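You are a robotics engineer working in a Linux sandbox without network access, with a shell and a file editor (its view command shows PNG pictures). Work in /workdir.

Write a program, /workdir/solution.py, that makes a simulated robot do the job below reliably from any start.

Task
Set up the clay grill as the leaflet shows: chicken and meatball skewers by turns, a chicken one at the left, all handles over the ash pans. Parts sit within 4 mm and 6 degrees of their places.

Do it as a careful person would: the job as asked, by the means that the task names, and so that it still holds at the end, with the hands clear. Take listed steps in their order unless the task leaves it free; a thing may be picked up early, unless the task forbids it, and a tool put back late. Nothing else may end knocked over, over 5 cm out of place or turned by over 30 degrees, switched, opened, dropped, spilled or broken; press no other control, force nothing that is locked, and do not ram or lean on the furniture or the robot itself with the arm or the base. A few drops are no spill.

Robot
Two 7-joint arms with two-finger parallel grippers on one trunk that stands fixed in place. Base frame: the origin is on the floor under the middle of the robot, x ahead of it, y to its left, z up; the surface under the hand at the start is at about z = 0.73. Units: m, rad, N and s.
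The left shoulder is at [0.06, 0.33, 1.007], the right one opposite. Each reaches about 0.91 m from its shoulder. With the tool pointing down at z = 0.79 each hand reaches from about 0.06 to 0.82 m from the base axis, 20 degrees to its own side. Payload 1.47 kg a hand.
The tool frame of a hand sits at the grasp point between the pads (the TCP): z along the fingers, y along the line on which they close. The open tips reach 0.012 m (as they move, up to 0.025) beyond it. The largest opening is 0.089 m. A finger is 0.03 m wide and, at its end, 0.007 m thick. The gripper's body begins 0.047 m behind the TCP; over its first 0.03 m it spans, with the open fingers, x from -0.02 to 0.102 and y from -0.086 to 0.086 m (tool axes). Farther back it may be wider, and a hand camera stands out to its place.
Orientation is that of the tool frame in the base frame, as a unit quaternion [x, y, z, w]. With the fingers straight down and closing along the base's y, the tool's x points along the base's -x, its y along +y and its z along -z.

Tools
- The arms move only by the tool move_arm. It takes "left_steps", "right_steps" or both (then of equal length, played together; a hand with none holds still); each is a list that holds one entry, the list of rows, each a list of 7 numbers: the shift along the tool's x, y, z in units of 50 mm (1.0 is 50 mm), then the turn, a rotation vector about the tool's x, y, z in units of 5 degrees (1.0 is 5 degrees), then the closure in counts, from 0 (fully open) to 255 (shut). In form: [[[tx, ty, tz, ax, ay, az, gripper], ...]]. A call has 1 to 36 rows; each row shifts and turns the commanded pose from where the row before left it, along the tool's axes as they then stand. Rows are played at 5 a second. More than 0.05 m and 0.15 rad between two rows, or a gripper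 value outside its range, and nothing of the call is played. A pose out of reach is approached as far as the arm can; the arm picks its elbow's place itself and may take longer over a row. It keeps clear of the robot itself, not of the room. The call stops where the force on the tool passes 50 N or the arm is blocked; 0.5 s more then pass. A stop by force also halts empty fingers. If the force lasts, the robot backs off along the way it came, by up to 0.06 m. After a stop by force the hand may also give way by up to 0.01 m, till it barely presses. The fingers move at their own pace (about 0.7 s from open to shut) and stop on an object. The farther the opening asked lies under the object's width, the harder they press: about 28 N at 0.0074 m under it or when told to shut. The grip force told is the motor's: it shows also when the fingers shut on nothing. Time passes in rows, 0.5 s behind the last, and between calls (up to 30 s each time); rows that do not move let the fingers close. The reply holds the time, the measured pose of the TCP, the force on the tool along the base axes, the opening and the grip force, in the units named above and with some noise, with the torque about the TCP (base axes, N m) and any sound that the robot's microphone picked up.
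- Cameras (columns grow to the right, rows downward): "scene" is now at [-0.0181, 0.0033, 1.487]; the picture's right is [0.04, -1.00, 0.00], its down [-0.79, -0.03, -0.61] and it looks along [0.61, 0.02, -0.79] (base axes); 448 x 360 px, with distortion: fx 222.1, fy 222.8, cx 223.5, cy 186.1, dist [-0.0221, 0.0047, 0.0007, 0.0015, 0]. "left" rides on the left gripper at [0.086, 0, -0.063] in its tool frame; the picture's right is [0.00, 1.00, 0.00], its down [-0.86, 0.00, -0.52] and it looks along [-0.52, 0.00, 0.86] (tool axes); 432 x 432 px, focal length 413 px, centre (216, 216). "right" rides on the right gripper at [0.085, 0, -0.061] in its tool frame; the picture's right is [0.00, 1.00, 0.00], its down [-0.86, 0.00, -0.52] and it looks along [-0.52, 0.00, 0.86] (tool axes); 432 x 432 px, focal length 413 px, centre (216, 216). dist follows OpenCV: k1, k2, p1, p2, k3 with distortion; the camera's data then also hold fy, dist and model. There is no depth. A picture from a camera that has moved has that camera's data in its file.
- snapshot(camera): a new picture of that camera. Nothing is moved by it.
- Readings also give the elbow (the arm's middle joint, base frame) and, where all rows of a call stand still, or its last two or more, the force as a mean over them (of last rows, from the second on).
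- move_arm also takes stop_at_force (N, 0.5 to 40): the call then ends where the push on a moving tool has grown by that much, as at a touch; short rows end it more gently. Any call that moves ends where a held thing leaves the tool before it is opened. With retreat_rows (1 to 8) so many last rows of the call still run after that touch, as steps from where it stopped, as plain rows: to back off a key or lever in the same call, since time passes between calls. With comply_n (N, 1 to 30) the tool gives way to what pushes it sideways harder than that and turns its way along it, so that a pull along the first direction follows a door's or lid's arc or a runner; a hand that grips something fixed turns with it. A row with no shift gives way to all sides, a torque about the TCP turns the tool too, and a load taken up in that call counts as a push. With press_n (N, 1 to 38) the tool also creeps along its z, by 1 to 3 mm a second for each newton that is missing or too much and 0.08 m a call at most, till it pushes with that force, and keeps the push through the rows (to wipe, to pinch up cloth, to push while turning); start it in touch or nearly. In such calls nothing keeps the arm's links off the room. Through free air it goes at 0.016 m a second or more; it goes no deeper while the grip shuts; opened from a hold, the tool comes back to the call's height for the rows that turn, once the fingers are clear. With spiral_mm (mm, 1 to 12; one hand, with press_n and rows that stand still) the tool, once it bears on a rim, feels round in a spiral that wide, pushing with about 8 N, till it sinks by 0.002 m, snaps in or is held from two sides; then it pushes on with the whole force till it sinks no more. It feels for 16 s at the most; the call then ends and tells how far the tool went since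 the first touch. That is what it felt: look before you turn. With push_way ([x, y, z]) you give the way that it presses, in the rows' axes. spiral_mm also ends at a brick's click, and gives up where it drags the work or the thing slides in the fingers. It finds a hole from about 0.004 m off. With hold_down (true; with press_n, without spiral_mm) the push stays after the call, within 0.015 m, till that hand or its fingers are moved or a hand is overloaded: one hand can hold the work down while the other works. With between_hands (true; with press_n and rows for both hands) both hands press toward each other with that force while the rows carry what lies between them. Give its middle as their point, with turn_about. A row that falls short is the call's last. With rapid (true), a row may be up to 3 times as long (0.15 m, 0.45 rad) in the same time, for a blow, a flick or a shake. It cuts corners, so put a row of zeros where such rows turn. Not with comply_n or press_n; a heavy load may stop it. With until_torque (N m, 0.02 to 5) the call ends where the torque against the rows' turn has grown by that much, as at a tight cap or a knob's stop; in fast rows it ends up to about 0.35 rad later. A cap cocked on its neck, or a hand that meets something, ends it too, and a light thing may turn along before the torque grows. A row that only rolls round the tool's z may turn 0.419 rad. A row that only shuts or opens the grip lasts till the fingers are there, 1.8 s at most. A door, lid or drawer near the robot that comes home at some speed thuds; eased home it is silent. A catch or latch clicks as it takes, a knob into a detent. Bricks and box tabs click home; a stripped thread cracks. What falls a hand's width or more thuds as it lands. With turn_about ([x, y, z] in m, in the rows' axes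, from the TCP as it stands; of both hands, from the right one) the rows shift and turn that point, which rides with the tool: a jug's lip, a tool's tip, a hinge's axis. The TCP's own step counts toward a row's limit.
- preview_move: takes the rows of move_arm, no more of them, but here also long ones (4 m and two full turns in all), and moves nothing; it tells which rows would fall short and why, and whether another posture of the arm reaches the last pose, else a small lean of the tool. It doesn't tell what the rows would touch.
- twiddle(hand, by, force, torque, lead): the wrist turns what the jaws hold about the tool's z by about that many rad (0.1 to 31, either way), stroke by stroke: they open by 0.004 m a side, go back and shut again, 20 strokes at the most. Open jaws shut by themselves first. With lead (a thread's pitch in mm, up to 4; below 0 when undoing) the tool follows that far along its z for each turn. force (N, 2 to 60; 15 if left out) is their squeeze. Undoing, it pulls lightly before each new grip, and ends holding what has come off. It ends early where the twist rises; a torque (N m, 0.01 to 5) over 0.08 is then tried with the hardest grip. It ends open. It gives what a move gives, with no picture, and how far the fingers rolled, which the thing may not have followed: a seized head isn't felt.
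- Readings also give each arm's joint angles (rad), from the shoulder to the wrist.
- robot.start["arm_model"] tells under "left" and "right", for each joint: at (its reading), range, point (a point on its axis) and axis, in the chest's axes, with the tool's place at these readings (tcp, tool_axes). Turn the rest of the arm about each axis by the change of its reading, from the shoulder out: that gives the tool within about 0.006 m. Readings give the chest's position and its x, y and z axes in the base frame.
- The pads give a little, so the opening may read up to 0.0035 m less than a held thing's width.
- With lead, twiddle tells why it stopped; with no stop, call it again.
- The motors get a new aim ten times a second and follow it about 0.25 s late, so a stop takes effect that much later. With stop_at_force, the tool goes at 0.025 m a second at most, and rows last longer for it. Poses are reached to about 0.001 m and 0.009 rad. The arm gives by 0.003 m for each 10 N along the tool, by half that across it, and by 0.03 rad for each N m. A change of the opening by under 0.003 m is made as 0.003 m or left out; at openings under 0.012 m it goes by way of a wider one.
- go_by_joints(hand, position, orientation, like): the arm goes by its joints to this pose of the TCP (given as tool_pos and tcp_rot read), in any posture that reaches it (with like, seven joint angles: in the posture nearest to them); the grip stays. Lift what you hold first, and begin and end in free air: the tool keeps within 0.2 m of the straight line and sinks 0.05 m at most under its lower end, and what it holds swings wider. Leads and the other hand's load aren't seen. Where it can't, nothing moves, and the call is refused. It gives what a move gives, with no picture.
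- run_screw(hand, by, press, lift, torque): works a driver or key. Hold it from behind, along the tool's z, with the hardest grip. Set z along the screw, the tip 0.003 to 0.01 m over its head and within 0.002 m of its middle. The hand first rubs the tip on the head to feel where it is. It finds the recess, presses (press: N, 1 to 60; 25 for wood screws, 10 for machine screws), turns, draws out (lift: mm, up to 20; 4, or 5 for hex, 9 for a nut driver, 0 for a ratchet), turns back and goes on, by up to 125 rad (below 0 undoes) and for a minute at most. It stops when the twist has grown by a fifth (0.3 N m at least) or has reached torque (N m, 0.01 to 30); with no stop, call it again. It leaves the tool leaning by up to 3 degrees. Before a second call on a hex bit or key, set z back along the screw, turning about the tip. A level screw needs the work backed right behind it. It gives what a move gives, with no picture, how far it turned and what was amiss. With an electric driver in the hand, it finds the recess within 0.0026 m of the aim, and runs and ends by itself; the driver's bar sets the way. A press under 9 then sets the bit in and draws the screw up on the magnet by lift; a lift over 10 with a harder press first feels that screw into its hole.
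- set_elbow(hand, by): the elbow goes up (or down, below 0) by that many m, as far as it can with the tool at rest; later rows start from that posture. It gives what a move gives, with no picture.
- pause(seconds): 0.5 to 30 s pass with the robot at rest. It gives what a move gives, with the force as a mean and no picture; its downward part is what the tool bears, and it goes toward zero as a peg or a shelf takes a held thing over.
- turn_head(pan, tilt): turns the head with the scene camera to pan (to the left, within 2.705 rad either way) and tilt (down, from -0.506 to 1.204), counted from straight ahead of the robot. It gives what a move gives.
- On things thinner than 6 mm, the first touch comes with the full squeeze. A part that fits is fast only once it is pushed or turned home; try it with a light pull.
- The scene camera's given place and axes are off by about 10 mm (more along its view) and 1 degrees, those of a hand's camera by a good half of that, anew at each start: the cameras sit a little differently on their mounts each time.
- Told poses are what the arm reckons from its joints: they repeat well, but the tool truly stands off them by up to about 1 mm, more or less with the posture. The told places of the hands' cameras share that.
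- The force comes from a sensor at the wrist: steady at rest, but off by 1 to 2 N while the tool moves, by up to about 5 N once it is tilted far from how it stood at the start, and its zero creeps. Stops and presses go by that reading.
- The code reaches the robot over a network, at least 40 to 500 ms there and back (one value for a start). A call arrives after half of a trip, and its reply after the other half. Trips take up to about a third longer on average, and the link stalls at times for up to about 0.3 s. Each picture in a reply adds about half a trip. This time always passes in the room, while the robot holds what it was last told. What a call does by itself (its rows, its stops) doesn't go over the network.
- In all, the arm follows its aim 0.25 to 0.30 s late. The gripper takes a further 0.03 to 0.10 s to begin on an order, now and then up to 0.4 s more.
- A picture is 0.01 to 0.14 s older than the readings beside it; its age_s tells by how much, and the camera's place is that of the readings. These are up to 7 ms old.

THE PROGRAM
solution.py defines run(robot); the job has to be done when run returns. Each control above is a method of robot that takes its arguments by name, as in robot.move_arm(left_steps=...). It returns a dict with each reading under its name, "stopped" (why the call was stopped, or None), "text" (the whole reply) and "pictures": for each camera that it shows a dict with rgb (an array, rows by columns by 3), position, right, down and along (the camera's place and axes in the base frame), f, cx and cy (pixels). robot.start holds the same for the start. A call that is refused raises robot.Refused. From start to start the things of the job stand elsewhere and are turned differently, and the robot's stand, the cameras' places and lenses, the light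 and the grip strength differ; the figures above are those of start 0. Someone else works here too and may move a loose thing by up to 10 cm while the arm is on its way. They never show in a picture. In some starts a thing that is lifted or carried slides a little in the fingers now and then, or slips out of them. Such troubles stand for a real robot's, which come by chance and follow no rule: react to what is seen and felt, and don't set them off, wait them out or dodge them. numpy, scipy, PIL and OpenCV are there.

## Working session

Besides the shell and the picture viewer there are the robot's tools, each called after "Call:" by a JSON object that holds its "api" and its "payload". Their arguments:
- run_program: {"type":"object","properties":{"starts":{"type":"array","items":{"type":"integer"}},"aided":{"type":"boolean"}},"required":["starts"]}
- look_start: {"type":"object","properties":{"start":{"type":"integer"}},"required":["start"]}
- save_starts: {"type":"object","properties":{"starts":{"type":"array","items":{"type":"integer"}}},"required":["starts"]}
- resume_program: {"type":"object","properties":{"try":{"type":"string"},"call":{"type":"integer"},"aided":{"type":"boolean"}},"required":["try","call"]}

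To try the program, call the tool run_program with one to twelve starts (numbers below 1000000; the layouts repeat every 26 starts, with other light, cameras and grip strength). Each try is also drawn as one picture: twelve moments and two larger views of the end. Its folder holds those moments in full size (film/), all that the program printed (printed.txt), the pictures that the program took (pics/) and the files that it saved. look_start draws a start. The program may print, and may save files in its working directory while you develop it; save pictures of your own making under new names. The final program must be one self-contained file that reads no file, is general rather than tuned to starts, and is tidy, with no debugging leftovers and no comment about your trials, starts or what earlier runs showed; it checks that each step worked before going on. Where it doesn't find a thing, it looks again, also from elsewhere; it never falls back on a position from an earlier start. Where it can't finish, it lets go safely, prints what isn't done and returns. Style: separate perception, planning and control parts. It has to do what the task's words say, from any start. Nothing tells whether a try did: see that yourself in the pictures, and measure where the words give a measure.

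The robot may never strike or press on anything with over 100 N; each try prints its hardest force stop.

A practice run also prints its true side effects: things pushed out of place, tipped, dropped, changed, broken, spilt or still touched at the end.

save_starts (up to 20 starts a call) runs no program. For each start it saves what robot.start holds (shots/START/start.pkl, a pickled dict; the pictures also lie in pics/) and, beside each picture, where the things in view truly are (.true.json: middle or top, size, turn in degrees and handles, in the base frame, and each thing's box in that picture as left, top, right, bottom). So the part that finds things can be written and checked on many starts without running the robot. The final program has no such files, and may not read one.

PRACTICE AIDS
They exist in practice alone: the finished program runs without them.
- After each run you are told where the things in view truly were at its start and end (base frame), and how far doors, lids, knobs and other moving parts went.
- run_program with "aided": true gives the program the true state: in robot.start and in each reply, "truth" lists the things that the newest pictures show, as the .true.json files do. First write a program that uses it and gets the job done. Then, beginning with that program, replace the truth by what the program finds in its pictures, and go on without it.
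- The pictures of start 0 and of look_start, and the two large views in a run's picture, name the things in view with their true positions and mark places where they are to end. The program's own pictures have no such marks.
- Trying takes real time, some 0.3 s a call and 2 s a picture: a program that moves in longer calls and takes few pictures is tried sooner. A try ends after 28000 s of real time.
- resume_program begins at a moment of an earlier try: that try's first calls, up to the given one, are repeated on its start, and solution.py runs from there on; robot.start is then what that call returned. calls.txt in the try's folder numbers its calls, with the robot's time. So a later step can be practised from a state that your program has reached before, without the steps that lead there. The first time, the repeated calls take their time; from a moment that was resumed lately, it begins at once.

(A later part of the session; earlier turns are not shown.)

```bash
cd /workdir; cat src/g_job.py
```

```text
# ------------------------------------------------------------------------------------------------
# The job
# ------------------------------------------------------------------------------------------------

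LOOK_HEIGHT = 45.0
MOST_TRIES = 14
MOST_REPAIRS = 6


class Job:
    """Brings the parts to their seats one by one. troubles counts what went wrong at the present seat."""

    def __init__(self, robot):
        self.scout = Scout(robot)
        self.pending = leaflet_steps()
        self.troubles = 0
        self.origin = None
        self.refused = robot.Refused

    @property
    def arm(self):
        return self.scout.arm

    @property
    def wary(self):
        """A fit that is only fair counts as a trouble, until fresh looks have not made it better."""
        return self.troubles < 2

    def plan(self, part, seat):
        """The arm and the transfer that bring the part to its seat, or else nearer to it; or None."""
        arms, grill = self.scout.arms, self.scout.grill.pose
        seat, planners = seat.moved(grill), [arm.planner for arm in arms]
        stops = [perch.moved(grill) for perch in perches() if part.shape is RAIL and not upright(part.pose)]
        for direct in (True, False):
            options = [(arm, arm.planner.transfer(part, seat) if direct
                        else arm.planner.staging(part, seat, planners, stops)) for arm in arms]
            options = [(arm, transfer, direct) for arm, transfer in options if transfer]
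            if options:
                return min(options, key=lambda option: option[1].cost - 0.7 * (option[0] is self.arm))
        return None

    def candidates(self, seat):
        """The loose parts for that seat: first those on the grill, then from its side of the table inward."""
        scout = self.scout
        place = carry(scout.grill.pose @ seat.pose, seat.shape.middle)
        side = 0 if seat.shape in SKEWERS else np.sign(seat.pose[1, 3])

        def merit(thing):
            aside, distance = thing.middle[1] - scout.grill.middle[1], norm(thing.middle - place)
            if scout.on_grill(thing):
                return 2000 - distance
            return (side * aside if side else abs(aside)) - distance / 100

        return sorted(scout.loose(seat.shape), key=merit, reverse=True)

    def choose(self, favourite, seat):
        """That part or else another one for which there is a plan, and the plan."""
        for part in dict.fromkeys([favourite, *self.candidates(seat)]):
            plan = self.plan(part, seat)
            if plan:
                return part, plan
        return favourite, None

    def shove(self, part):
        """Pushes a part that cannot be taken where it lies out into the open."""
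        for arm in self.scout.arms_in_turn():
            way = None if self.scout.on_grill(part) else arm.planner.shove(part)
            if way:
                start, end = way
                self.scout.call(arm)
                arm.grip(0)
                arm.travel(shift(z=LOOK_HEIGHT) @ start)
                if not arm.feel([shift(z=5) @ start, start], 5):
                    arm.feel([between(start, end, 0.9), end], 6)
                    part.pose = shift(*(arm.pose - start)[:2, 3]) @ part.pose
                arm.glide([shift(z=LOOK_HEIGHT) @ between(arm.aim, start, 0.05)], 0.5)
                return
        raise GiveUp(f"there is no way to take hold of the {part.shape.name}")

    def pick(self, part, pickup, lift):
        """Takes hold of the part and lifts it; false if it lies so far off that the grasp needs a new plan."""
        arm, on_grill = self.arm, self.scout.on_grill(part)
        arm.asked = pickup.opening
        planned = part.pose @ pickup.approach
        arm.travel(shift(*lift) @ planned)
        spread = (4, 4, 0, 0, 0, 2) if part.flat else (2, 2, 1.5, 1.5, 1.5, 1.5)
        fit = locate(part.shape, part.pose, [arm.look()], spread, self.scout.around(part))
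        if fit.firm or (fit.fair and not self.wary):
            part.pose = fit.pose
        elif not on_grill:
            raise Trouble("it is not where it was")
        tool = part.pose @ pickup.approach
        if way_length(planned, tool, 3, 2) > 1:
            return False
        out = lift / norm(lift)
        arm.glide([shift(*32 * out) @ tool])
        arm.feel([shift(*5 * out) @ tool, tool], 5)
        arrived = way_length(arm.pose, tool, 2.5, 2) <= 1
        error = step_of(inv(tool) @ arm.pose) * [1, 0, 1, 0, 1, 0]
        if arrived:
            arm.grip(0)
        if not (arrived and pickup.width - 5.5 < arm.opening < pickup.opening - 4):
            arm.planner.misses.append(tool)
            arm.grip(pickup.opening)
            arm.glide([shift(*lift) @ tool])
            raise Trouble("the fingers did not get hold of it" if arrived else "the fingers met something on their way")
        arm.load, arm.load_pose, arm.load_width = part, inv(pickup.hold @ pose_of(error)), arm.opening
        self.origin = arm.pose if part.flat else None
        arm.glide([shift(*lift) @ arm.aim], 0.3)
        return True

    def take_aim(self, goal):
        """Finds how the load lies in the fingers; returns the goal as the same view shows the grill."""
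        arm, scout = self.arm, self.scout
        part, view = arm.load, arm.look()
        guess, fingers = view.tool @ arm.load_pose, view.tool @ shift(z=15)
        fit = locate(part.shape, guess, [view], (1.5, 0.5, 1.5, 0.3, 2, 0.3), frame=fingers)
        if not fit.firm:
            fit = locate(part.shape, guess, [view], (8, 0.5, 8, 0.3, 12, 0.3), frame=fingers)
        if fit.firm:
            arm.load_pose = inv(view.tool) @ fit.pose
        elif self.wary:
            raise Trouble("it does not lie in the fingers as it should")
        part.pose = view.tool @ arm.load_pose
        blinds = [part] + [thing for thing in scout.things if thing.seat]
        fit = locate(GRILL, scout.grill.pose, [view], (1.2, 1.2, 0, 0, 0, 0.15), blinds)
        if fit.firm:
            return goal.moved(fit.pose @ inv(scout.grill.pose))
        if fit.points > 2 * FEW_POINTS and self.wary:
            raise Trouble("the grill is not where it was")
        return goal

    def put(self, goal):
        """Brings the load to the goal by feel and lets go of it there."""
        arm, on_grill = self.arm, self.scout.on_grill(Thing(goal.shape, goal.pose))
        depth = norm(goal.way_out)
        out = goal.way_out / depth
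        for _ in range(3):
            arm.travel(goal.way[0] @ inv(arm.load_pose))
            aimed = self.take_aim(goal) if on_grill else goal
            *way, home = (pose @ inv(arm.load_pose) for pose in aimed.way)
            arm.glide([way[1]], 0.5)
            arm.feel([*way[2:], shift(*-goal.overshoot * out) @ home], goal.push)
            if (arm.pose - home)[:3, 3] @ out < goal.slack and way_length(arm.pose, home, 20, 10) < 1:
                arm.release(out * min(depth, 62))
                return
            arm.glide([shift(*out * ((way[0] - arm.pose)[:3, 3] @ out)) @ arm.aim], 0.4)
        raise Trouble("it does not go in")

    def set_down(self):
        """Puts the load back where it lay on the table, or else on a free spot."""
        arm, origin, self.origin = self.arm, self.origin, None
        if origin is not None:
            goal = table_seat(arm.load.shape, origin @ arm.load_pose)
        else:
            goal = arm.planner.free_spot(arm.load, arm.load_pose, arm.load_width)
        if goal is None:
            raise GiveUp("there is no free spot on the table")
        self.put(goal)

    def move(self, part, seat, arm, transfer, direct):
        """Carries out a plan; true if the part was let go of in its seat."""
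        self.scout.call(arm)
        lift = seat.moved(self.scout.grill.pose).way_out if self.scout.on_grill(part) else UP * LOOK_HEIGHT
        if not self.pick(part, transfer.pickup, lift):
            return False
        self.put(transfer.goal)
        return direct

    def relocate(self, part, seat):
        """Finds the grill and the part anew; returns the part as it now lies, and the views of the grill."""
        scout = self.scout
        if not self.wary:
            self.arm.park()
        views = [scout.inspect()]
        if scout.on_grill(part):
            if scout.sight(part, seat, views):
                return part, views
            views.append(scout.inspect(swing=-30 * self.arm.sign))
            if scout.sight(part, seat, views):
                return part, views
        return scout.seek(part, thorough=not self.wary), views

    def install(self, seat):
        """Brings a part to the seat; returns the views that show it there."""
        self.troubles = 0
        lost = seat.shape in self.scout.missing()
        part = self.scout.lost[seat.shape] if lost else self.candidates(seat)[0]
        # A rail's notches repeat, so a close look cannot tell whether it was shifted lengthwise.
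        unsure = lost or self.scout.on_grill(part) or part.shape is RAIL
        for _ in range(MOST_TRIES):
            try:
                if self.arm.load:
                    self.set_down()
                if unsure:
                    part, views = self.relocate(part, seat)
                    if seat.moved(self.scout.grill.pose).holds(part):
                        part.seat = seat
                        return views
                part, plan = self.choose(part, seat)
                if plan:
                    unsure = self.move(part, seat, *plan)
                else:
                    self.shove(part)
                    unsure = True
            except Trouble as trouble:
                print(f"{seat.name}: {trouble}")
                self.troubles += 1
                unsure = True
        raise GiveUp(f"the {seat.name} does not go into its place")

    def disturbed(self, shape, views):
        """Frees and returns the seats of that shape's layer whose parts the views no longer show in them."""
        scout, seats = self.scout, []
        layer = SKEWERS if shape in SKEWERS else (shape,)
        for part in [thing for thing in scout.things if thing.seat and thing.shape in layer]:
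            if not (scout.sight(part, part.seat, views) and part.seat.moved(scout.grill.pose).holds(part)):
                seats.append(part.seat)
                part.seat = None
        return seats

    def clear_hands(self):
        arm = self.arm
        if arm.load:
            try:
                self.set_down()
            except (Trouble, GiveUp):
                if arm.load:
                    arm.feel([shift(z=TABLE_Z - (arm.pose @ arm.load_pose)[2, 3]) @ arm.aim], 4)
                    arm.release(UP * LOOK_HEIGHT)
        arm.park()

    def run(self):
        try:
            self.scout.take_stock()
            for _ in range(len(self.pending) + MOST_REPAIRS):
                if self.pending:
                    views = self.install(self.pending[0])
                    self.pending[:1] = self.disturbed(self.pending[0].shape, views)
        except (GiveUp, Trouble, self.refused) as reason:
            print(f"Stopped: {reason}.")
        try:
            if self.arm:
                self.clear_hands()
        except (Trouble, self.refused) as reason:
            print(f"The hands may not be clear: {reason}.")
        print(f"Not done: {', '.join(seat.name for seat in self.pending)}." if self.pending else "The grill is set up.")


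def run(robot):
    Job(robot).run()
```

```bash
cd /workdir; cat src/c_perception.py
```

```text
# ------------------------------------------------------------------------------------------------
# Perception
# ------------------------------------------------------------------------------------------------

EDGE_BINS = 8
FAINT_EDGE = 0.045
FEW_POINTS = 30


def soft(value, start, end):
    """Rises from 0 at start to 1 at end."""
    return np.clip((value - start) / (end - start), 0, 1)


def on_edge(misses, strengths):
    return (np.abs(misses) < 1.2) & (strengths > FAINT_EDGE)


def picture_pose(picture):
    pose = shift(*np.array(picture["position"]) * 1000)
    axes = np.array([picture["right"], picture["down"], picture["along"]]).T
    pose[:3, :3] = Rotation.from_matrix(axes).as_matrix()
    return pose


class Camera:
    """A hand camera. mount is its told place in the tool frame, error leads on to its true place."""

    def __init__(self, picture, tool):
        self.mount = inv(tool) @ picture_pose(picture)
        self.error = np.eye(4)
        self.calibrated = False


class View:
    """One picture of a hand camera, taken with the tool at rest at that position."""

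    def __init__(self, picture, camera, position, opening):
        self.camera, self.opening = camera, opening
        self.tool = picture_pose(picture) @ inv(camera.mount)
        self.tool[:3, 3] = position
        self.told = self.tool @ camera.mount
        self.focal = picture["f"]
        self.centre = np.array([picture["cx"], picture["cy"]]) - 0.5
        self.image = cv2.GaussianBlur(np.asarray(picture["rgb"], np.float32), (0, 0), 0.7)
        self.size = np.array(self.image.shape[1::-1])
        self._masks = {}

    @property
    def eye(self):
        return self.told @ self.camera.error

    def project(self, points):
        eye = self.eye
        local = (points - eye[:3, 3]) @ eye[:3, :3]
        return local[..., :2] / np.maximum(local[..., 2:], 1.0) * self.focal + self.centre

    def shows(self, pixels):
        """Which of these pixels lie in the picture and not on the fingers."""
        margin = 7 if self.camera.calibrated else 25
        if margin not in self._masks:
            mask = np.zeros(self.image.shape[:2], np.uint8)
            for body in finger_bodies(self.opening):
                outline = cv2.convexHull(self.project(carry(self.tool, body)).round().astype(np.int32))
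                cv2.fillConvexPoly(mask, outline, 1)
            mask = cv2.dilate(mask, np.ones((2 * margin + 1,) * 2, np.uint8))
            self._masks[margin] = np.pad(mask[4:-4, 4:-4] == 0, 4)
        column, row = np.moveaxis(np.clip(pixels + 0.5, 0, self.size - 1).astype(int), -1, 0)
        return self._masks[margin][row, column]

    @cached_property
    def colours(self):
        """For each colour name, how well each pixel has it. The table, the least red thing, is the reference."""
        logs = np.log(self.image + 4)
        red, blue, light = logs[..., 0] - logs[..., 1], logs[..., 2] - logs[..., 1], logs.mean(2)
        lit = light > np.median(light) - 0.5
        table = lit & (red < np.percentile(red[lit], 4) + 0.09)
        red, blue, light = (value - np.median(value[table]) for value in (red, blue, light))
        grey = soft(red, 0.03, 0.09) * soft(blue, 0.04, 0.12)
        tan = soft(red, 0.12, 0.19) * soft(blue, 0.16, 0.10)
        return {"black": soft(light, -0.25, -0.5) * grey,
                "steel": grey * soft(red, 0.26, 0.2) * soft(light, -0.45, -0.25),
                "knob": soft(red, 0.18, 0.3) * soft(light, -0.3, -0.6),
                "wood": tan * soft(red, 0.34, 0.29) * soft(light, 0.1, 0.3) * soft(blue, -0.2, -0.12),
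                "tan": tan * soft(light, -0.45, -0.25),
                "meat": soft(red, 0.4, 0.52),
                "leek": soft(red, 0.18, 0.1) * soft(blue, -0.08, -0.17)}

    @cached_property
    def edge_distances(self):
        """For each direction, how far each pixel is from an edge that runs in it."""
        logs = np.log(cv2.GaussianBlur(self.image, (0, 0), 0.7) + 20)
        along_x, along_y = (cv2.Sobel(logs, cv2.CV_32F, *order) / 4 for order in ((1, 0), (0, 1)))
        strongest = (along_x ** 2 + along_y ** 2).argmax(2)[..., None]
        along_x, along_y = (np.take_along_axis(g, strongest, 2)[..., 0] for g in (along_x, along_y))
        edges = cv2.Canny((along_x * 1000).astype(np.int16), (along_y * 1000).astype(np.int16),
                          700 * FAINT_EDGE, 1400 * FAINT_EDGE, L2gradient=True) > 0
        direction = np.arctan2(along_y, along_x)
        maps = []
        for angle in np.arange(EDGE_BINS) * np.pi / EDGE_BINS:
            wanted = edges & (np.abs(np.cos(direction - angle)) > 0.93)
            maps.append(cv2.distanceTransform(np.uint8(~wanted), cv2.DIST_L2, 3).clip(0, 255).astype(np.uint8))
        return np.array(maps)

    def outline(self, shape, pose, others):
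        """The shape's edge points that this view should show, and their normals in the picture."""
        points = carry(pose, shape.points)
        pixels = self.project(points)
        along = self.project(points + shape.directions @ pose[:3, :3].T) - pixels
        length = norm(along, axis=1)
        scale = self.focal / norm(points - self.eye[:3, 3], axis=1)
        seen = np.flatnonzero(self.shows(pixels) & (length > 0.3 * scale))
        for solid, place, swell in [(shape.solid, pose, -0.15)] + [(t.shape.solid, t.pose, 0.0) for t in others]:
            back = inv(place)
            seen = seen[~solid.hides(carry(back, points[seen]), carry(back, self.eye[:3, 3]), swell)]
        return shape.points[seen], along[seen, ::-1] * [1, -1] / length[seen, None]

    def nearest_edges(self, pixels, normals, reach):
        """How far along its normal the best edge is from each pixel, and how strong it is."""
        offsets = np.arange(-np.ceil(reach) - 2, np.ceil(reach) + 2.1, 0.5)
        line = pixels[:, None] + offsets[:, None] * normals[:, None]
        tangents = normals[:, None, ::-1] * [1, -1]
        profile = np.mean([cv2.remap(self.image, (line + side * tangents).astype(np.float32), None, cv2.INTER_LINEAR,
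                                     borderMode=cv2.BORDER_REPLICATE) for side in (-2, -1, 0, 1, 2)], axis=0)
        slope = np.sqrt(((profile[:, 4:] - profile[:, :-4]) ** 2).mean(2)) / (profile.mean((1, 2))[:, None] + 20)
        before, here, after = slope[:, :-2], slope[:, 1:-1], slope[:, 2:]
        offsets = offsets[3:-3]
        merit = np.where((here >= before) & (here > after), np.sqrt(here) * np.exp(-0.5 * (offsets / reach) ** 2), 0)
        rows, best = np.arange(len(pixels)), merit.argmax(1)
        before, here, after = before[rows, best], here[rows, best], after[rows, best]
        fine = 0.25 * (before - after) / np.minimum(before - 2 * here + after, -1e-9)
        return offsets[best] + fine.clip(-0.5, 0.5), np.where(merit[rows, best] > 0, here, 0)


@dataclass
class Fit:
    """A pose found in pictures.

    match is the share of its edge points that lie on an edge. weakest is that share among the
    points that fix it in one direction: it is low for a long thing that lies off lengthwise.
    """
    pose: np.ndarray
    match: float
    weakest: float
    points: int

    @property
    def fair(self):
        return self.match > 0.5

    @property
    def firm(self):
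        return self.fair and self.weakest > 0.45 and self.points >= FEW_POINTS


def search_pose(shape, frame, guess, spread, views, others):
    """A rough search round the guess, by steps in the given frame; returns the best step."""
    targets = []
    for view in views:
        points, normals = view.outline(shape, guess, others)
        keep = np.unique(np.linspace(0, len(points) - 1, min(len(points), 150)).astype(int))
        bins = np.round(np.arctan2(normals[keep, 1], normals[keep, 0]) / np.pi * EDGE_BINS).astype(int) % EDGE_BINS
        targets.append((view, carry(inv(frame) @ guess, points[keep]), bins))
    random = np.random.default_rng(0)
    best = np.zeros((1, 6))
    for scatter, cap, keep in ((1.0, 8, 30), (0.35, 6, 15), (0.15, 4, 6), (0.06, 3, 1)):
        steps = np.vstack([best, np.resize(best, (700, 6)) + random.normal(size=(700, 6)) * spread * scatter])
        moves = frame @ pose_of(steps)
        cost, count = np.zeros(len(steps)), 1
        for view, points, bins in targets:
            pixels = view.project(points @ moves[:, :3, :3].transpose(0, 2, 1) + moves[:, None, :3, 3])
            column, row = np.moveaxis(np.clip(pixels + 0.5, 0, view.size - 1).astype(int), -1, 0)
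            distances = np.minimum(view.edge_distances[bins, row, column], cap) / cap
            cost += np.where(view.shows(pixels), distances, 0.7).sum(1)
            count += len(points)
        cost = cost / count + 0.004 * ((steps / np.maximum(spread, 1e-6)) ** 2).sum(1)
        best = steps[cost.argsort()[:keep]]
    return best[0]


def locate(shape, guess, views, spread, others=(), frame=None):
    """Fits the shape's edges to the views.

    spread tells how far off the guess may be: three shifts and three turns in the given frame,
    by default the guess's own axes at the shape's middle. others may hide parts of it.
    """
    frame = guess @ shift(*shape.middle) if frame is None else frame
    spread, local = np.array(spread, float), inv(frame) @ guess
    step = search_pose(shape, frame, guess, spread, views, others)
    free = np.flatnonzero(spread)
    nudges = np.eye(6)[free] * 0.01
    for reach in (4, 3, 2, 1.5, 1.5):
        poses = frame @ pose_of(np.vstack([step, step + nudges])) @ local
        slopes, misses, strengths = [], [], []
        for view in views:
            points, normals = view.outline(shape, poses[0], others)
            if len(points):
                pixels = np.array([view.project(carry(pose, points)) for pose in poses])
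                miss, strength = view.nearest_edges(pixels[0], normals, reach)
                slopes.append(((pixels[1:] - pixels[0]) * normals).sum(2).T / 0.01)
                misses.append(miss)
                strengths.append(strength)
        if not slopes:
            return Fit(guess, 0.0, 0.0, 0)
        slopes, misses, strengths = map(np.concatenate, (slopes, misses, strengths))
        trust = soft(strengths, 0.4 * FAINT_EDGE, 4 * FAINT_EDGE) / 2
        change, prior = np.zeros(len(free)), spread[free] ** -2.0
        for _ in range(5):
            weights = trust / (1 + ((misses - slopes @ change) / (reach / 3)) ** 2)
            change = np.linalg.solve(slopes.T * weights @ slopes + np.diag(prior),
                                     slopes.T * weights @ misses - prior * step[free])
        step[free] += change
    hits = on_edge(misses - slopes @ change, strengths)
    leverage = slopes[:, (free < 3) & (spread[free] >= 1)] ** 2
    weakest = 1 - (~hits @ leverage / (leverage.sum(0) + leverage.max(initial=1e-9))).max(initial=0)
    return Fit(frame @ pose_of(step) @ local, hits.mean(), weakest, len(hits))


def calibrate(camera, views, grill):
    """Finds the camera's true place on the hand from views of the grill; returns the grill's fit."""
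    rim = shift(z=100)
    for spread in ((6, 6, 4, 0.6, 0.6, 1.0), (1, 1, 1, 0.3, 0.3, 0.3)):
        fits = [(view, locate(GRILL, grill, [view], spread)) for view in views]
        sightings = [(view.told, inv(view.eye) @ fit.pose @ rim) for view, fit in fits if fit.match > 0.35]
        if len(sightings) < 3:
            return None

        def misfit(unknown):
            error, back = pose_of(unknown[:6]), inv(shift(*unknown[6:9]) @ turn(z=unknown[9]) @ rim)
            gaps = [step_of(back @ told @ error @ seen) / [0.4, 0.4, 0.5, 0.2, 0.2, 0.1] for told, seen in sightings]
            return np.r_[np.ravel(gaps), unknown[:6] / [5, 5, 5, 0.6, 0.6, 0.6], unknown[8] - TABLE_Z]

        start = np.r_[step_of(camera.error), grill[:3, 3], yaw_of(grill)]
        unknown = least_squares(misfit, start, loss="soft_l1", f_scale=2.0).x
        camera.error, grill = pose_of(unknown[:6]), shift(*unknown[6:9]) @ turn(z=unknown[9])
        camera.calibrated = True
    return locate(GRILL, grill, views, (0.5, 0.5, 0.5, 0, 0, 0.2))


class TopView:
    """The views' colours as seen straight from above, on a level plane."""
    CELL = 3.0
    LOW, HIGH = np.array([240.0, -720.0]), np.array([1080.0, 780.0])

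    def __init__(self, views, height, others=()):
        xs, ys = (np.arange(low, high, self.CELL) for low, high in zip(self.LOW, self.HIGH))
        points = np.dstack([*np.meshgrid(xs, ys), np.full((len(ys), len(xs)), height)])
        nearest = np.full(points.shape[:2], np.inf)
        self.colours = {}
        for view in views:
            pixels = view.project(points)
            slant = np.where(view.shows(pixels), norm(points[..., :2] - view.eye[:2, 3], axis=2), np.inf)
            for thing in others:
                outline = cv2.convexHull(view.project(thing.corners).astype(np.int32))
                cover = cv2.fillConvexPoly(np.zeros(view.image.shape[:2], np.uint8), outline, 1)
                slant[cv2.remap(cover, pixels.astype(np.float32), None, cv2.INTER_NEAREST) > 0] = np.inf
            better = slant < nearest
            nearest[better] = slant[better]
            for name, image in view.colours.items():
                seen = cv2.remap(image.astype(np.float32), pixels.astype(np.float32), None, cv2.INTER_LINEAR)
                self.colours[name] = np.where(better, seen, self.colours.get(name, np.float32(0)))

    def candidates(self, shape, count):
        """The places (x, y, yaw, score) where the shape's marks fit best."""
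        if not self.colours:
            return []
        reach = max(norm(box(xs, ys, 0), axis=1).max() for _, _, xs, ys in shape.marks)
        half = int(reach / self.CELL) + 2
        stencils = {}
        for colour, weight, xs, ys in shape.marks:
            (x0, y0, _), (x1, y1, _) = box(xs, ys, 0)[[0, -1]] / self.CELL
            cells = np.arange(-half, half + 1)
            cover = np.outer(*(soft(cells - low, -0.5, 0.5) * soft(high - cells, -0.5, 0.5)
                               for low, high in ((y0, y1), (x0, x1))))
            stencils[colour] = stencils.get(colour, 0) + weight * cover / cover.sum()
        yaws = np.arange(-shape.yaw_span / 2, shape.yaw_span / 2, np.clip(360 / reach, 2.5, 10))
        best = best_yaw = None
        for yaw in yaws:
            spin = cv2.getRotationMatrix2D((half, half), -yaw, 1)
            score = sum(cv2.filter2D(self.colours[colour], -1, cv2.warpAffine(stencil, spin, stencil.shape),
                                     borderType=cv2.BORDER_CONSTANT) for colour, stencil in stencils.items())
            best_yaw = np.full(score.shape, yaw) if best is None else np.where(score > best, yaw, best_yaw)
            best = score if best is None else np.maximum(score, best)
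        found = []
        for _ in range(count):
            row, column = np.unravel_index(best.argmax(), best.shape)
            found.append((*(self.LOW + self.CELL * np.array([column, row])), best_yaw[row, column], best[row, column]))
            cv2.circle(best, (int(column), int(row)), 8, -1, -1)
        return found


def overlap(one, other):
    """Whether two things would take up the same room."""
    points = carry(inv(other.pose) @ one.pose, one.shape.solid.inner_points)
    same_kind = one.shape is other.shape and norm(one.middle - other.middle) < 20
    return same_kind or other.shape.solid.gap_to(points, 0) < -1.5


def opaque(shape, fit, views, others):
    """Whether the fit hides what lies behind it. One that has merely caught on the others' edges does not."""
    back, shown = inv(fit.pose), []
    for view, other in product(views, others):
        eye = carry(back, view.eye[:3, 3])
        if shape.solid.hides(carry(back @ other.pose, other.shape.points), eye, -1.5).any():
            points, normals = view.outline(other.shape, other.pose, [t for t in others if t is not other])
            hidden = shape.solid.hides(carry(back @ other.pose, points), eye, -1.5)
            if hidden.any():
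                pixels = view.project(carry(other.pose, points[hidden]))
                shown += list(on_edge(*view.nearest_edges(pixels, normals[hidden], 1.5)))
    return len(shown) < 8 or np.mean(shown) < fit.match - 0.15


def find(shape, views, count, known, level=TABLE_Z):
    """Up to count things of that shape which lie at that level and are not among the known ones."""
    higher = [thing for thing in known if thing.top > level + 2]
    tall = [thing for thing in higher if thing.top > level + 40]
    top = TopView(views, level + shape.height, higher)
    fits = []
    for x, y, yaw, score in top.candidates(shape, count + 3):
        if score > 0.25:
            near = sorted(views, key=lambda view: norm(view.eye[:2, 3] - [x, y]))[:4]
            wide = max(1, shape.radius / 70)
            for rest in filter(upright, shape.rests):
                guess = shift(x, y, level) @ turn(z=yaw) @ rest
                fit = locate(shape, guess, near, (4 * wide, 4 * wide, 0, 0, 0, 6 / wide), tall, frame=guess)
                fits.append((fit.match + score, fit))
    found = []
    for _, fit in sorted(fits, key=lambda pair: -pair[0]):
        thing = Thing(shape, fit.pose)
        if len(found) < count and fit.match > 0.3 and not any(overlap(thing, t) for t in known + found):
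            found.append(thing)
    return found


def hunt(shape, views, known):
    """A thing of that shape that may lie anyhow: tipped over, askew or on top of others; or None."""
    twins = [thing for thing in known if thing.shape is shape]
    best, most = None, 0
    for level in TABLE_Z + np.linspace(0, GRILL.solid.high[2], 5):
        for x, y, yaw, _ in TopView(views, level + shape.height, twins).candidates(shape, 3):
            for rest in shape.rests:
                guess = shift(x, y, level) @ turn(z=yaw) @ rest
                fit = locate(shape, guess, views, (10, 10, 10, 10, 10, 10), known)
                thing, merit = Thing(shape, fit.pose), fit.points * (fit.match - 0.4)
                clash = any(overlap(thing, other) for other in known)
                if fit.firm and merit > most and not clash and opaque(shape, fit, views, known):
                    best, most = thing, merit
    return best
```

```bash
cd /workdir; cat src/e_control.py src/f_scout.py
```

```text
# ------------------------------------------------------------------------------------------------
# Control
# ------------------------------------------------------------------------------------------------

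ROWS_PER_CALL = 36
REST_JOINTS = [0.2, -0.4, -0.4, 2.2, -0.15, 1.3, -0.25]


class Trouble(Exception):
    """A step went wrong and can be tried anew."""


class GiveUp(Exception):
    """The job cannot be finished."""


def eased(length):
    """Shares of a way that is so many full rows long, starting and ending gently."""
    count = int(np.ceil(length)) + 2
    speed = np.minimum(np.minimum(np.arange(count), np.arange(count)[::-1]) + 0.5, 2)
    return np.cumsum(speed) / speed.sum()


class Arm:
    """One arm with its hand and camera. aim is the commanded pose, pose the measured one."""

    def __init__(self, robot, side, things):
        self.robot, self.side = robot, side
        self.sign = 1 if side == "left" else -1
        start = robot.start
        self._read(start)
        self.aim, self.asked = self.pose, self.opening
        self.camera = Camera(start["pictures"][side], self.pose)
        shoulder = np.array(start["arm_model"][side]["point"][0]) @ start["chest axes"] + start["chest position"]
        self.planner = Planner(shoulder * 1000, things)
        self.rest = shift(380, self.sign * 420, 1040) @ POINT_DOWN
        self.load = self.load_pose = self.load_width = None

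    def _read(self, reply):
        self.pose = shift(*np.array(reply[f"{self.side}_tool_pos"]) * 1000)
        self.pose[:3, :3] = Rotation.from_quat(reply[f"{self.side}_tcp_rot"]).as_matrix()
        self.opening = reply[f"{self.side}_gripper_width"] * 1000
        self.force = np.array(reply[f"{self.side}_ft_force"])
        self.joints = np.array(reply[f"{self.side}_joint angles"])

    def play(self, poses, **options):
        """Moves through the poses, one a row; returns why the arm stopped early, or None."""
        closure = float(np.clip(255 * (1 - self.asked / FULL_OPENING), 0, 255))
        for first in range(0, len(poses), ROWS_PER_CALL):
            rows = []
            for pose in poses[first:first + ROWS_PER_CALL]:
                rows.append([*map(float, step_of(inv(self.aim) @ pose) / [50, 50, 50, 5, 5, 5]), closure])
                self.aim = pose
            reply = self.robot.move_arm(**{f"{self.side}_steps": [rows]}, **options)
            self._read(reply)
            if reply["stopped"]:
                self.aim = self.pose
            if self.load and self.opening < self.load_width - 7:
                self.load.pose, self.load = self.pose @ self.load_pose, None
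                raise Trouble("it slipped out of the fingers")
            if reply["stopped"]:
                return reply["stopped"]
        return None

    def glide(self, corners, pace=1.0):
        """Moves through free air, straight from corner to corner."""
        calls, last = [[]], self.aim
        for corner in corners:
            length = way_length(last, corner, 42 * pace, 6.5 * pace)
            if length > 0.002:
                poses = self.planner.line(last, corner, eased(length)) if length > 0.35 else [corner]
                if calls[-1] and len(calls[-1]) + len(poses) > ROWS_PER_CALL:
                    calls.append([])
                calls[-1] += poses
                last = corner
        for poses in calls:
            stop = self.play(poses)
            if stop:
                raise Trouble(f"the arm was stopped: {stop}")
        self.aim = between(self.aim, self.pose, 0.6)

    def travel(self, goal):
        opening = self.load_width if self.load else max(self.opening, self.asked)
        self.glide(self.planner.route(self.aim, goal, opening, self.load, self.load_pose), 0.8 if self.load else 1.0)

    def feel(self, corners, force):
        """Moves slowly from corner to corner, the last stretch most gently; true if it met that force.

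        No row is shorter than 2.4 mm: the arm leaves out steps of less than a millimetre a tick.
        """
        poses, last = [], self.aim
        for corner in corners:
            if corner is corners[-1]:
                count = max(1, int(way_length(last, corner, 2.4, 1.0)))
            else:
                count = int(np.ceil(way_length(last, corner, 5.0, 2.5)))
            poses += [between(last, corner, (i + 1) / count) for i in range(count)]
            last = corner
        return self.play(poses, stop_at_force=force) is not None

    def grip(self, opening):
        self.asked = opening
        self.play([self.aim])

    def open_fully(self):
        """Rises until there is room for the open hand; the fingers open with the next move."""
        if self.asked < FULL_OPENING:
            above = [self.planner.in_reach(shift(z=height) @ self.aim, 0.3) for height in range(0, 175, 25)]
            self.glide([next((tool for tool in above if self.planner.room(tool, FULL_OPENING, 3) >= 3), above[-1])])
            self.asked = FULL_OPENING

    def release(self, way_out):
        """Lets go of the load where it is and draws back by that shift."""
        self.load.pose, self.load = self.pose @ self.load_pose, None
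        self.grip(max(self.load_width, self.opening) + RELEASE_PLAY + 1)
        self.glide([shift(*way_out) @ self.aim], 0.4)

    def look(self):
        self._read(self.robot.pause(seconds=0.5))
        picture = self.robot.snapshot(camera=self.side)["pictures"][self.side]
        view = View(picture, self.camera, self.pose[:3, 3], self.opening)
        self.pose = view.tool
        self.aim = between(self.aim, self.pose, 0.8)
        return view

    def take_rest_posture(self):
        """Turns the wrist so that the camera is on the far side, where the joints have most room."""
        for _ in range(2):
            try:
                self._read(self.robot.go_by_joints(hand=self.side, position=(self.rest[:3, 3] / 1000).tolist(),
                                                   orientation=[1, 0, 0, 0], like=REST_JOINTS))
                self.aim = self.pose
                return
            except self.robot.Refused:
                self.glide([shift(*(self.rest - self.aim)[:3, 3]) @ self.aim])

    def park(self):
        if way_length(self.aim, self.rest, 10, 3) > 1:
            self.open_fully()
            self.travel(self.rest)
            if np.abs(self.joints - REST_JOINTS).max() > 0.5:
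                self.take_rest_posture()


# ------------------------------------------------------------------------------------------------
# Looking round
# ------------------------------------------------------------------------------------------------

FIXTURES = ((LEAFLET, 1), (BOARD, 2), (CARTON, 1))
PARTS = ((PAN, 2), (GRATE, 2), (COAL, 6), (RAIL, 2), (CHICKEN, 3), (MEATBALLS, 3))
FIRST_SPOTS = ((500, 420), (800, 420), (790, 130), (500, 130))
MORE_SPOTS = ((420, 540), (660, 560), (850, 520), (840, 280), (650, 280), (640, 20), (420, 20), (420, 280))
SURVEY_HEIGHT = 420.0
CAMERA_PLUMB = 31.0
FLAT_PLAY = (3, 3, 0, 0, 0, 2)
SEAT_PLAY = {PAN: (4, 0.7, 0, 0, 0, 0.3), RAIL: (1, 1.5, 3, 1.2, 0, 0.3)}


class Scout:
    """Looks with the hand cameras and keeps the list of things up to date.

    arm is the working arm. lost holds, for each shape, the last thing that was gone from its place.
    """

    def __init__(self, robot):
        self.things, self.lost = [], {}
        self.arms = [Arm(robot, side, self.things) for side in ("left", "right")]
        self.arm = None
        self.grill = None

    def call(self, arm):
        """Makes that arm the working one; the other goes out of the way. A wrist bent backward is set right."""
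        if self.arm and (arm is not self.arm or self.arm.joints[5] < 0):
            self.arm.park()
        self.arm = arm

    def look_at(self, point, distances, stances):
        arm = self.arm
        tool = arm.planner.viewpoint(arm.camera, np.array(point), distances, stances)
        if tool is None:
            return None
        arm.open_fully()
        arm.travel(tool)
        return arm.look()

    def sweep(self, arm, spots):
        """Views of these spots of the table from above."""
        self.call(arm)
        heights, stances = (SURVEY_HEIGHT, SURVEY_HEIGHT + 50), [(0, -CAMERA_PLUMB, 0), (0, -45, 0)]
        return [view for view in (self.look_at([x, y, TABLE_Z], heights, stances) for x, y in spots) if view]

    def arms_in_turn(self):
        return sorted(self.arms, key=lambda arm: arm is not self.arm)

    def halves(self, spots):
        """For each arm, the spots on its side of the table."""
        return [(arm, [(x, arm.sign * y) for x, y in spots]) for arm in self.arms_in_turn()]

    def take_stock(self):
        for arm in self.arms:
            arm.take_rest_posture()
        for spots in (FIRST_SPOTS, MORE_SPOTS, FIRST_SPOTS):
            views = [view for half in self.halves(spots) for view in self.sweep(*half)]
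            if self.set_up_cameras(views):
                self.find_things(views)
                self.search(self.halves(MORE_SPOTS) + self.halves(FIRST_SPOTS), self.missing, views)
                return
        raise GiveUp("the cameras do not make out the grill")

    def set_up_cameras(self, views):
        """Finds the grill, and learns from it where the cameras truly sit; true if that worked."""
        self.things[:] = find(GRILL, views, 1, [])
        if not self.things:
            return False
        self.grill = self.things[0]
        self.things += find(LEAFLET, views, 1, self.things)
        if not all(self.set_up_camera(arm) for arm in self.arms_in_turn()):
            return False
        del self.things[1:]
        return True

    def set_up_camera(self, arm):
        self.call(arm)
        point = carry(self.grill.pose, UP * 100)
        views = []
        for distance in (240, 280):
            views.append(self.look_at(point, (distance + 60, distance + 90), [(0, -40, 0)]))
            for lean, yaw in ((15, 80), (12, 0), (15, -80)):
                views.append(self.look_at(point, (distance, distance + 30), [arm.planner.leaning(point, lean, yaw)]))
            fit = calibrate(arm.camera, [view for view in views if view], self.grill.pose)
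            if fit and fit.fair:
                self.grill.pose = fit.pose
                return True
        return False

    def count(self, shape):
        return sum(thing.shape is shape for thing in self.things)

    def missing(self):
        return [shape for shape, count in PARTS if self.count(shape) < count]

    def loose(self, shape):
        return [thing for thing in self.things if thing.shape is shape and not thing.seat]

    def around(self, thing):
        return [other for other in self.things if other is not thing and norm(other.middle - thing.middle) < 350]

    def on_grill(self, thing):
        x, y, z = carry(inv(self.grill.pose), thing.middle)
        return z > 30 and abs(x) < 90 and abs(y) < 160

    def lies_right(self, thing):
        """Whether the thing is at the height of what is under it, as far as that is known."""
        boards = [board for board in self.things if board.shape is BOARD]
        if thing.shape is BOARD or len(boards) < 2:
            return True
        inside = min(BOARD.solid.distance(carry(inv(b.pose), thing.middle[None]) * [1, 1, 0] + UP)[0] for b in boards)
        return (inside < 0) == (thing.pose[2, 3] > TABLE_Z + 1)

    def find_things(self, views):
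        for shape, count in FIXTURES + PARTS:
            for level in (BOARD_Z, TABLE_Z) if shape in SKEWERS else (TABLE_Z, BOARD_Z):
                if self.count(shape) < count:
                    found = find(shape, views, count - self.count(shape), self.things, level)
                    self.things += filter(self.lies_right, found)

    def check(self, thing, views):
        return locate(thing.shape, thing.pose, views, (1, 1, 0, 0, 0, 0.5), self.around(thing))

    def forget(self, thing):
        if thing in self.things:
            self.things.remove(thing)
            self.lost[thing.shape] = thing

    def forget_moved(self, views, least_match=0.3):
        """Drops the loose things that the views do not show in their places."""
        for thing in [thing for thing in self.things if thing.top < TABLE_Z + 40]:
            fit = self.check(thing, views)
            in_view = fit.points > 0.3 * len(thing.shape.points)
            if in_view and fit.match < (0.3 if thing.shape is BOARD else least_match):
                self.forget(thing)

    def search(self, sweeps, wanted, views=(), at_least=0):
        """Takes one sweep after the other, that many at least, as long as wanted() names a shape."""
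        for done, sweep in enumerate(sweeps):
            if done >= at_least and not wanted():
                return
            views = [*views, *self.sweep(*sweep)]
            self.forget_moved(views)
            self.find_things(views)
        if wanted():
            raise GiveUp(f"one {wanted()[0].name} is not to be found")

    def look_round(self, shape, place, thorough):
        """Looks for a lost thing near that place, however it may lie."""
        x, y = min(place[0], 820), place[1]
        self.call(min(self.arms, key=lambda arm: norm(arm.planner.shoulder - place) - 150 * (arm is self.arm)))
        views = self.sweep(self.arm, [(x, y)])
        levels = () if thorough else (TABLE_Z, BOARD_Z)
        flat = (thing for level in levels for thing in find(shape, views, 1, self.things, level))
        found = next((thing for thing in flat if self.lies_right(thing) and self.check(thing, views).firm), None)
        if not found:
            for lean in (18, -18):
                stances = [(lean, -50, 0), (lean, -25, 0), (lean, -60, 0)]
                views += filter(None, [self.look_at([x, y, TABLE_Z + 50], (370, 420), stances)])
            self.forget_moved(views, 0.55)
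            found = hunt(shape, views, self.things)
        if found:
            self.things.append(found)
            self.forget_moved(views)
        self.find_things(views)

    def seek(self, part, thorough):
        """Finds a part anew, looking first where it was and then at the grill; returns it as it now lies."""
        self.forget(part)
        known = self.loose(part.shape)

        def wanted():
            fresh = [thing for thing in self.loose(part.shape) if thing not in known]
            return [] if fresh else [shape for shape in self.missing() if shape is part.shape]

        for place in (part.middle, self.grill.middle):
            if wanted():
                self.look_round(part.shape, place, thorough)
        self.search(self.halves(FIRST_SPOTS) + self.halves(MORE_SPOTS), wanted, at_least=2 if thorough else 0)
        return min(self.loose(part.shape), key=lambda thing: (thing in known, norm(thing.middle - part.middle)))

    def move_grill(self, pose):
        change = pose @ inv(self.grill.pose)
        for thing in [thing for thing in self.things if self.on_grill(thing)]:
            thing.pose = change @ thing.pose

    def inspect(self, swing=0):
        """Looks at the whole grill and takes its place anew, as this arm reckons it; returns the view."""
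        for found_anew in (False, True):
            stances = [stance_of(self.grill.pose @ turn(z=swing) @ turn(y=-tilt) @ POINT_DOWN)[3:] for tilt in (48, 40)]
            view = self.look_at(carry(self.grill.pose, np.array([-22, 0, 100])), (330, 370), stances)
            if view:
                seated = [thing for thing in self.things if thing.seat]
                fit = locate(GRILL, self.grill.pose, [view], (2, 2, 0, 0, 0, 0.4), seated)
                if fit.firm or (fit.fair and found_anew):
                    self.move_grill(fit.pose)
                    return view
            x, y, _ = self.grill.middle
            for grill in find(GRILL, self.sweep(self.arm, [(x - 60, y), (x + 60, y)]), 1, []):
                self.move_grill(grill.pose)
        raise GiveUp("the grill is not to be found")

    def sight(self, part, seat, views):
        """Takes the part's pose from the views, if they show it in or near that seat."""
        seat = seat.moved(self.grill.pose)
        place, others = seat.nearest(part.pose), self.around(part)
        guesses = ((place, SEAT_PLAY.get(part.shape, FLAT_PLAY)), (place, (5, 5, 5, 6, 6, 6)),
                   (part.pose, (5, 5, 5, 6, 6, 6)), (place, (14, 14, 10, 12, 12, 15)))
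        for guess, spread in guesses:
            fit = locate(part.shape, guess, views, spread, others)
            seen = Thing(part.shape, fit.pose)
            rivals = [other for other in others if other.shape is part.shape] if seat.holds(seen) else others
            clash = any(overlap(seen, other) for other in rivals)
            if fit.firm and not clash and opaque(part.shape, fit, views, others):
                part.pose = fit.pose
                return True
        return False
```

```bash
cd /workdir; cat dev/trace.py; cat dev/t30.py; cat dev/x4.py; ls runs | tail -15; ls /tmp/h_*
```

```text
# ---- practice-only tracing
import os, time, pickle, traceback, functools, json
np.set_printoptions(linewidth=220, formatter={'float': lambda x: f'{x:.1f}'})
START = int(os.getcwd().split('start')[-1].split('_')[0]) if 'start' in os.getcwd() else -1
_log = open('log.txt', 'w', buffering=1)
S = dict(t=0.0, n=0, v=0, truth=None, views={}, wall=time.time())
def L(*a): print(f"[{S['n']:3d} {S['t']:6.1f}]", *a, file=_log)
class Spy:
    def __init__(s, r): s._r = r; s.start = r.start; s.Refused = r.Refused
    def __getattr__(s, name):
        f = getattr(s._r, name)
        def g(**k):
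            r = f(**k); S['n'] += 1; S['t'] = r.get('time', S['t'])
            if r.get('truth'): S['truth'] = r['truth']
            if name == 'snapshot': S['pic'] = r['pictures'][k['camera']]
            elif name == 'move_arm':
                a = 'left' if 'left_steps' in k else 'right'; rows = k[a + '_steps'][0]
                o = {q: v for q, v in k.items() if 'steps' not in q}
                L(f"    mv {a[0]} n={len(rows)} {' '.join(f'{q[:4]}{v}' for q, v in o.items())} p={np.array(r[a+'_tool_pos'])*1e3} F={r[a+'_ft_force']} M={r[a+'_moment']} w={r[a+'_gripper_width']*1e3:.1f}/{r[a+'_grasp_force']}", ('STOP ' + r['stopped'].replace('the force on the tool changed by as much as was asked', 'touch')[8:]) if r['stopped'] else '',
                  *[l for l in r['text'].split('\n') if l and not l.startswith(('left_', 'right_', 'time', 'chest', 'head', 'left joints', 'right joints', 'stopped in row'))])
            elif name != 'pause': L('   ', name, r['stopped'] or '')
            return r
        return g
def wrap(owner, name, after=None, before=None):
    f = owner[name] if isinstance(owner, dict) else getattr(owner, name)
    @functools.wraps(f)
    def g(*a, **k):
        if before: before(*a, **k)
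        t = time.process_time(); r = f(*a, **k); S['dt'] = time.process_time() - t
        if after: after(r, *a, **k)
        return r
    owner.__setitem__(name, g) if isinstance(owner, dict) else setattr(owner, name, g)
def _look(v, arm):
    S['v'] += 1; v.id = S['v']
    p = dict(S['pic']); rgb = p.pop('rgb')
    cv2.imwrite(f'v{v.id:03d}.png', np.ascontiguousarray(rgb[:, :, ::-1]))
    pickle.dump(dict(pic=p, side=arm.side, mount=arm.camera.mount, error=arm.camera.error, pos=arm.pose[:3, 3], opening=arm.opening, truth=S['truth'],
                     things=[(t.shape.name, t.pose, bool(t.seat)) for t in arm.planner.things], fits=[]), open(f'v{v.id:03d}.pkl', 'wb'))
    L(f'  view {v.id} {arm.side[0]}', stance_of(v.tool), 'aimerr', (arm.pose - arm.aim)[:3, 3], 'J', *(f'{j:.2f}' for j in arm.joints))
wrap(Arm, 'look', _look)
def _loc(fit, shape, guess, views, spread, others=(), frame=None):
    if len(views) == 1 and hasattr(views[0], 'id') and S.get('on') and not S.get('seek') and not S.get('quiet'):
        fr = guess @ shift(*shape.middle) if frame is None else frame
        L(f'  fit {shape.name} v{views[0].id} match={fit.match:.2f}/{fit.weakest:.2f}/{fit.points} step={step_of(inv(fr) @ fit.pose @ inv(guess) @ fr)} at={step_of(fit.pose)}')
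        f = f'v{views[0].id:03d}.pkl'; d = pickle.load(open(f, 'rb'))
        d['fits'].append(dict(shape=shape.name, guess=guess, pose=fit.pose, spread=spread, frame=frame, others=[(t.shape.name, t.pose) for t in others])); pickle.dump(d, open(f, 'wb'))
wrap(globals(), 'locate', _loc)
wrap(globals(), 'calibrate', lambda fit, cam, *a: L('calibrated', step_of(cam.error), fit and (step_of(fit.pose), fit.match)))
def _stock(r, job):
    S['on'] = True
    for t in job.things: L('  thing', t.shape.name, step_of(t.pose))
    pickle.dump([(t.shape.name, t.pose) for t in job.things], open('world.pkl', 'wb'))
wrap(Scout, 'take_stock', _stock)
wrap(Job, 'install', before=lambda job, seat, *a: L('INSTALL', seat.name, f"wall {time.time()-S['wall']:.0f}"))
wrap(Job, 'plan', lambda r, job, part, *a: L('  plan', f"{S['dt']:.1f}s", step_of(part.pose), r and (r[0].side, 'direct' if r[2] else 'stage', f'cost {r[1].cost:.1f} w {r[1].pickup.width} open {r[1].pickup.opening:.0f}', stance_of(part.pose @ r[1].pickup.approach), stance_of(r[1].goal.pose @ r[1].pickup.hold))))
wrap(Planner, 'shove', lambda r, pl, t: L('PRINT shove', f"{S['dt']:.0f}s", r and (stance_of(r[0]), r[1][:2, 3])))
wrap(Job, 'pick', before=lambda job, part, p, *a: L('  PICK', stance_of(part.pose @ p.approach)))
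wrap(Job, 'put', before=lambda job, g, *a: L('  PUT', step_of(g.pose)))
wrap(Scout, 'seek', before=lambda job, part, *a, **k: L('  SEEK', part.middle, k))
def _sight(r, sc, part, seat, views):
    S['quiet'] = False
    m = shift(*part.shape.middle); off = step_of(inv(seat.moved(sc.grill.pose).nearest(part.pose) @ m) @ part.pose @ m)
    if not r or not part.seat or not seat.moved(sc.grill.pose).holds(part): L('  CHECK', seat.name, 'seen' if r else 'UNSEEN', off)
def _sight0(sc, part, *a): S['quiet'] = bool(part.seat)
wrap(Scout, 'sight', _sight, _sight0)
wrap(Arm, 'feel', lambda r, arm, c, *a: L('      felt', 'TOUCH' if r else '', (arm.pose - c[-1])[:3, 3], step_of(arm.pose @ inv(c[-1]))[3:], 'F', arm.force))
wrap(Planner, 'route', lambda r, *a: S['dt'] > 1.5 and L(f"  route {S['dt']:.1f}s"))
_print = print
def print(*a, **k):
    if 'file' not in k: L('PRINT', *a)
    _print(*a, **k)
_run = run
def run(robot):
    try: _run(Spy(robot))
    except Exception:
        L(traceback.format_exc()); _print(traceback.format_exc()[-700:])
    _print(f"sim {S['t']:.0f}s calls {S['n']} views {S['v']} wall {time.time()-S['wall']:.0f}s")

def _seek0(job, *a, **k): S['seek'] = True; S['had'] = list(job.things)
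def _seek1(r, job, *a, **k):
    S['seek'] = False
    L('  FOUND', [(t.shape.name, step_of(t.pose)) for t in job.things if t not in S['had']], 'dropped', [t.shape.name for t in S['had'] if t not in job.things])
wrap(Scout, 'seek', _seek1, _seek0)
def _hunt(r, shape, views, known):
    L('  HUNT', shape.name, [v.id for v in views], f"{S['dt']:.0f}s", r and (r.middle, f'yaw {r.yaw:.0f} up', r.pose[2, :3] * 10, f'bottom {r.bottom:.1f}'))
    pickle.dump(dict(shape=shape.name, ids=[v.id for v in views], known=[(t.shape.name, t.pose) for t in known], pose=r and r.pose), open(f'hunt{views[0].id:03d}.pkl', 'wb'))
wrap(globals(), 'hunt', _hunt)
from rp import *
import sys
from multiprocessing import Pool
def work(f):
    W,i=pickle.load(open(f,'rb'))
    if i is None: return f[7:-4]+' not found'
    T=things(W); r=T[i]; G=T[0].pose
    free=[s.moved(G) for s in leaflet_steps() if s.shape is r.shape]
    free=[s for s in free if not any(t.shape is r.shape and t is not r and norm(t.middle-carry(s.pose,s.shape.middle))<15 for t in T)]
    seat=free[0]; pls=[Planner(np.array([60,s*330,1007.]),T) for s in (1,-1)]
    stops=[p.moved(G) for p in perches() if r.shape is RAIL and not upright(r.pose)]
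    o=f"{f[7:-4]} {seat.name[:10]} {carry(inv(G),r.middle).round()} up{(r.pose[2,:2]*57).round()}"; t=time.time(); ok=False
    for pl in pls:
        pk=pl.pickups(r); tr=pk and (pl.transfer(r,seat) or pl.staging(r,seat,pls,stops))
        o+=f" | {len(pk)} "+(f"{tr.goal.name[:4]} {tr.cost:.1f} w{tr.pickup.width} {stance_of(r.pose@tr.pickup.approach)[3:].round()}" if tr else '-'); ok=ok or bool(tr)
    if not ok: o+=' SHOVE '+str([bool(pl.shove(r)) for pl in pls])
    return o+f' {time.time()-t:.0f}s'
if __name__=='__main__':
    fs=[f'/tmp/h_{a}.pkl' for a in sys.argv[1:]] or sorted(glob.glob('/tmp/h_*.pkl'))
    with Pool(2) as p:
        for l in p.imap(work,fs): print(l)
# ---- practice-only fault injection: pretend there is no grasp
CUR = dict(done=set())
if START in (30, 31):
    _choose = Job.choose
    def choose(self, part, seat):
        if any(k in seat.name for k in ['stick 2', 'stick 6', 'notch 5', 'notch 6', 'left fire', 'front rail', 'right ash']) and seat.name not in CUR['done']:
            CUR['done'].add(seat.name); return part, None
        return _choose(self, part, seat)
    Job.choose = choose
017_start61
017_start62
017_start63
018_start78
018_start79
018_start80
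018_start81
018_start82
018_start83
018_start84
018_start85
018_start86
018_start87
018_start88
018_start89
/tmp/h_56_19.pkl
/tmp/h_56_31.pkl
/tmp/h_56_44.pkl
/tmp/h_56_78.pkl
/tmp/h_56_93.pkl
/tmp/h_57_29.pkl
/tmp/h_58_27.pkl
/tmp/h_58_38.pkl
/tmp/h_59_25.pkl
/tmp/h_59_41.pkl
/tmp/h_59_56.pkl
/tmp/h_60_19.pkl
/tmp/h_60_32.pkl
/tmp/h_60_345.pkl
/tmp/h_60_40.pkl
/tmp/h_60_43.pkl
/tmp/h_60_72.pkl
/tmp/h_61_19.pkl
/tmp/h_61_27.pkl
/tmp/h_61_36.pkl
/tmp/h_61_53.pkl
/tmp/h_62_19.pkl
/tmp/h_62_34.pkl
/tmp/h_62_48.pkl
/tmp/h_62_72.pkl
/tmp/h_62_99.pkl
/tmp/h_63_19.pkl
/tmp/h_63_27.pkl
/tmp/h_63_36.pkl
/tmp/h_63_39.pkl
/tmp/h_63_71.pkl
```

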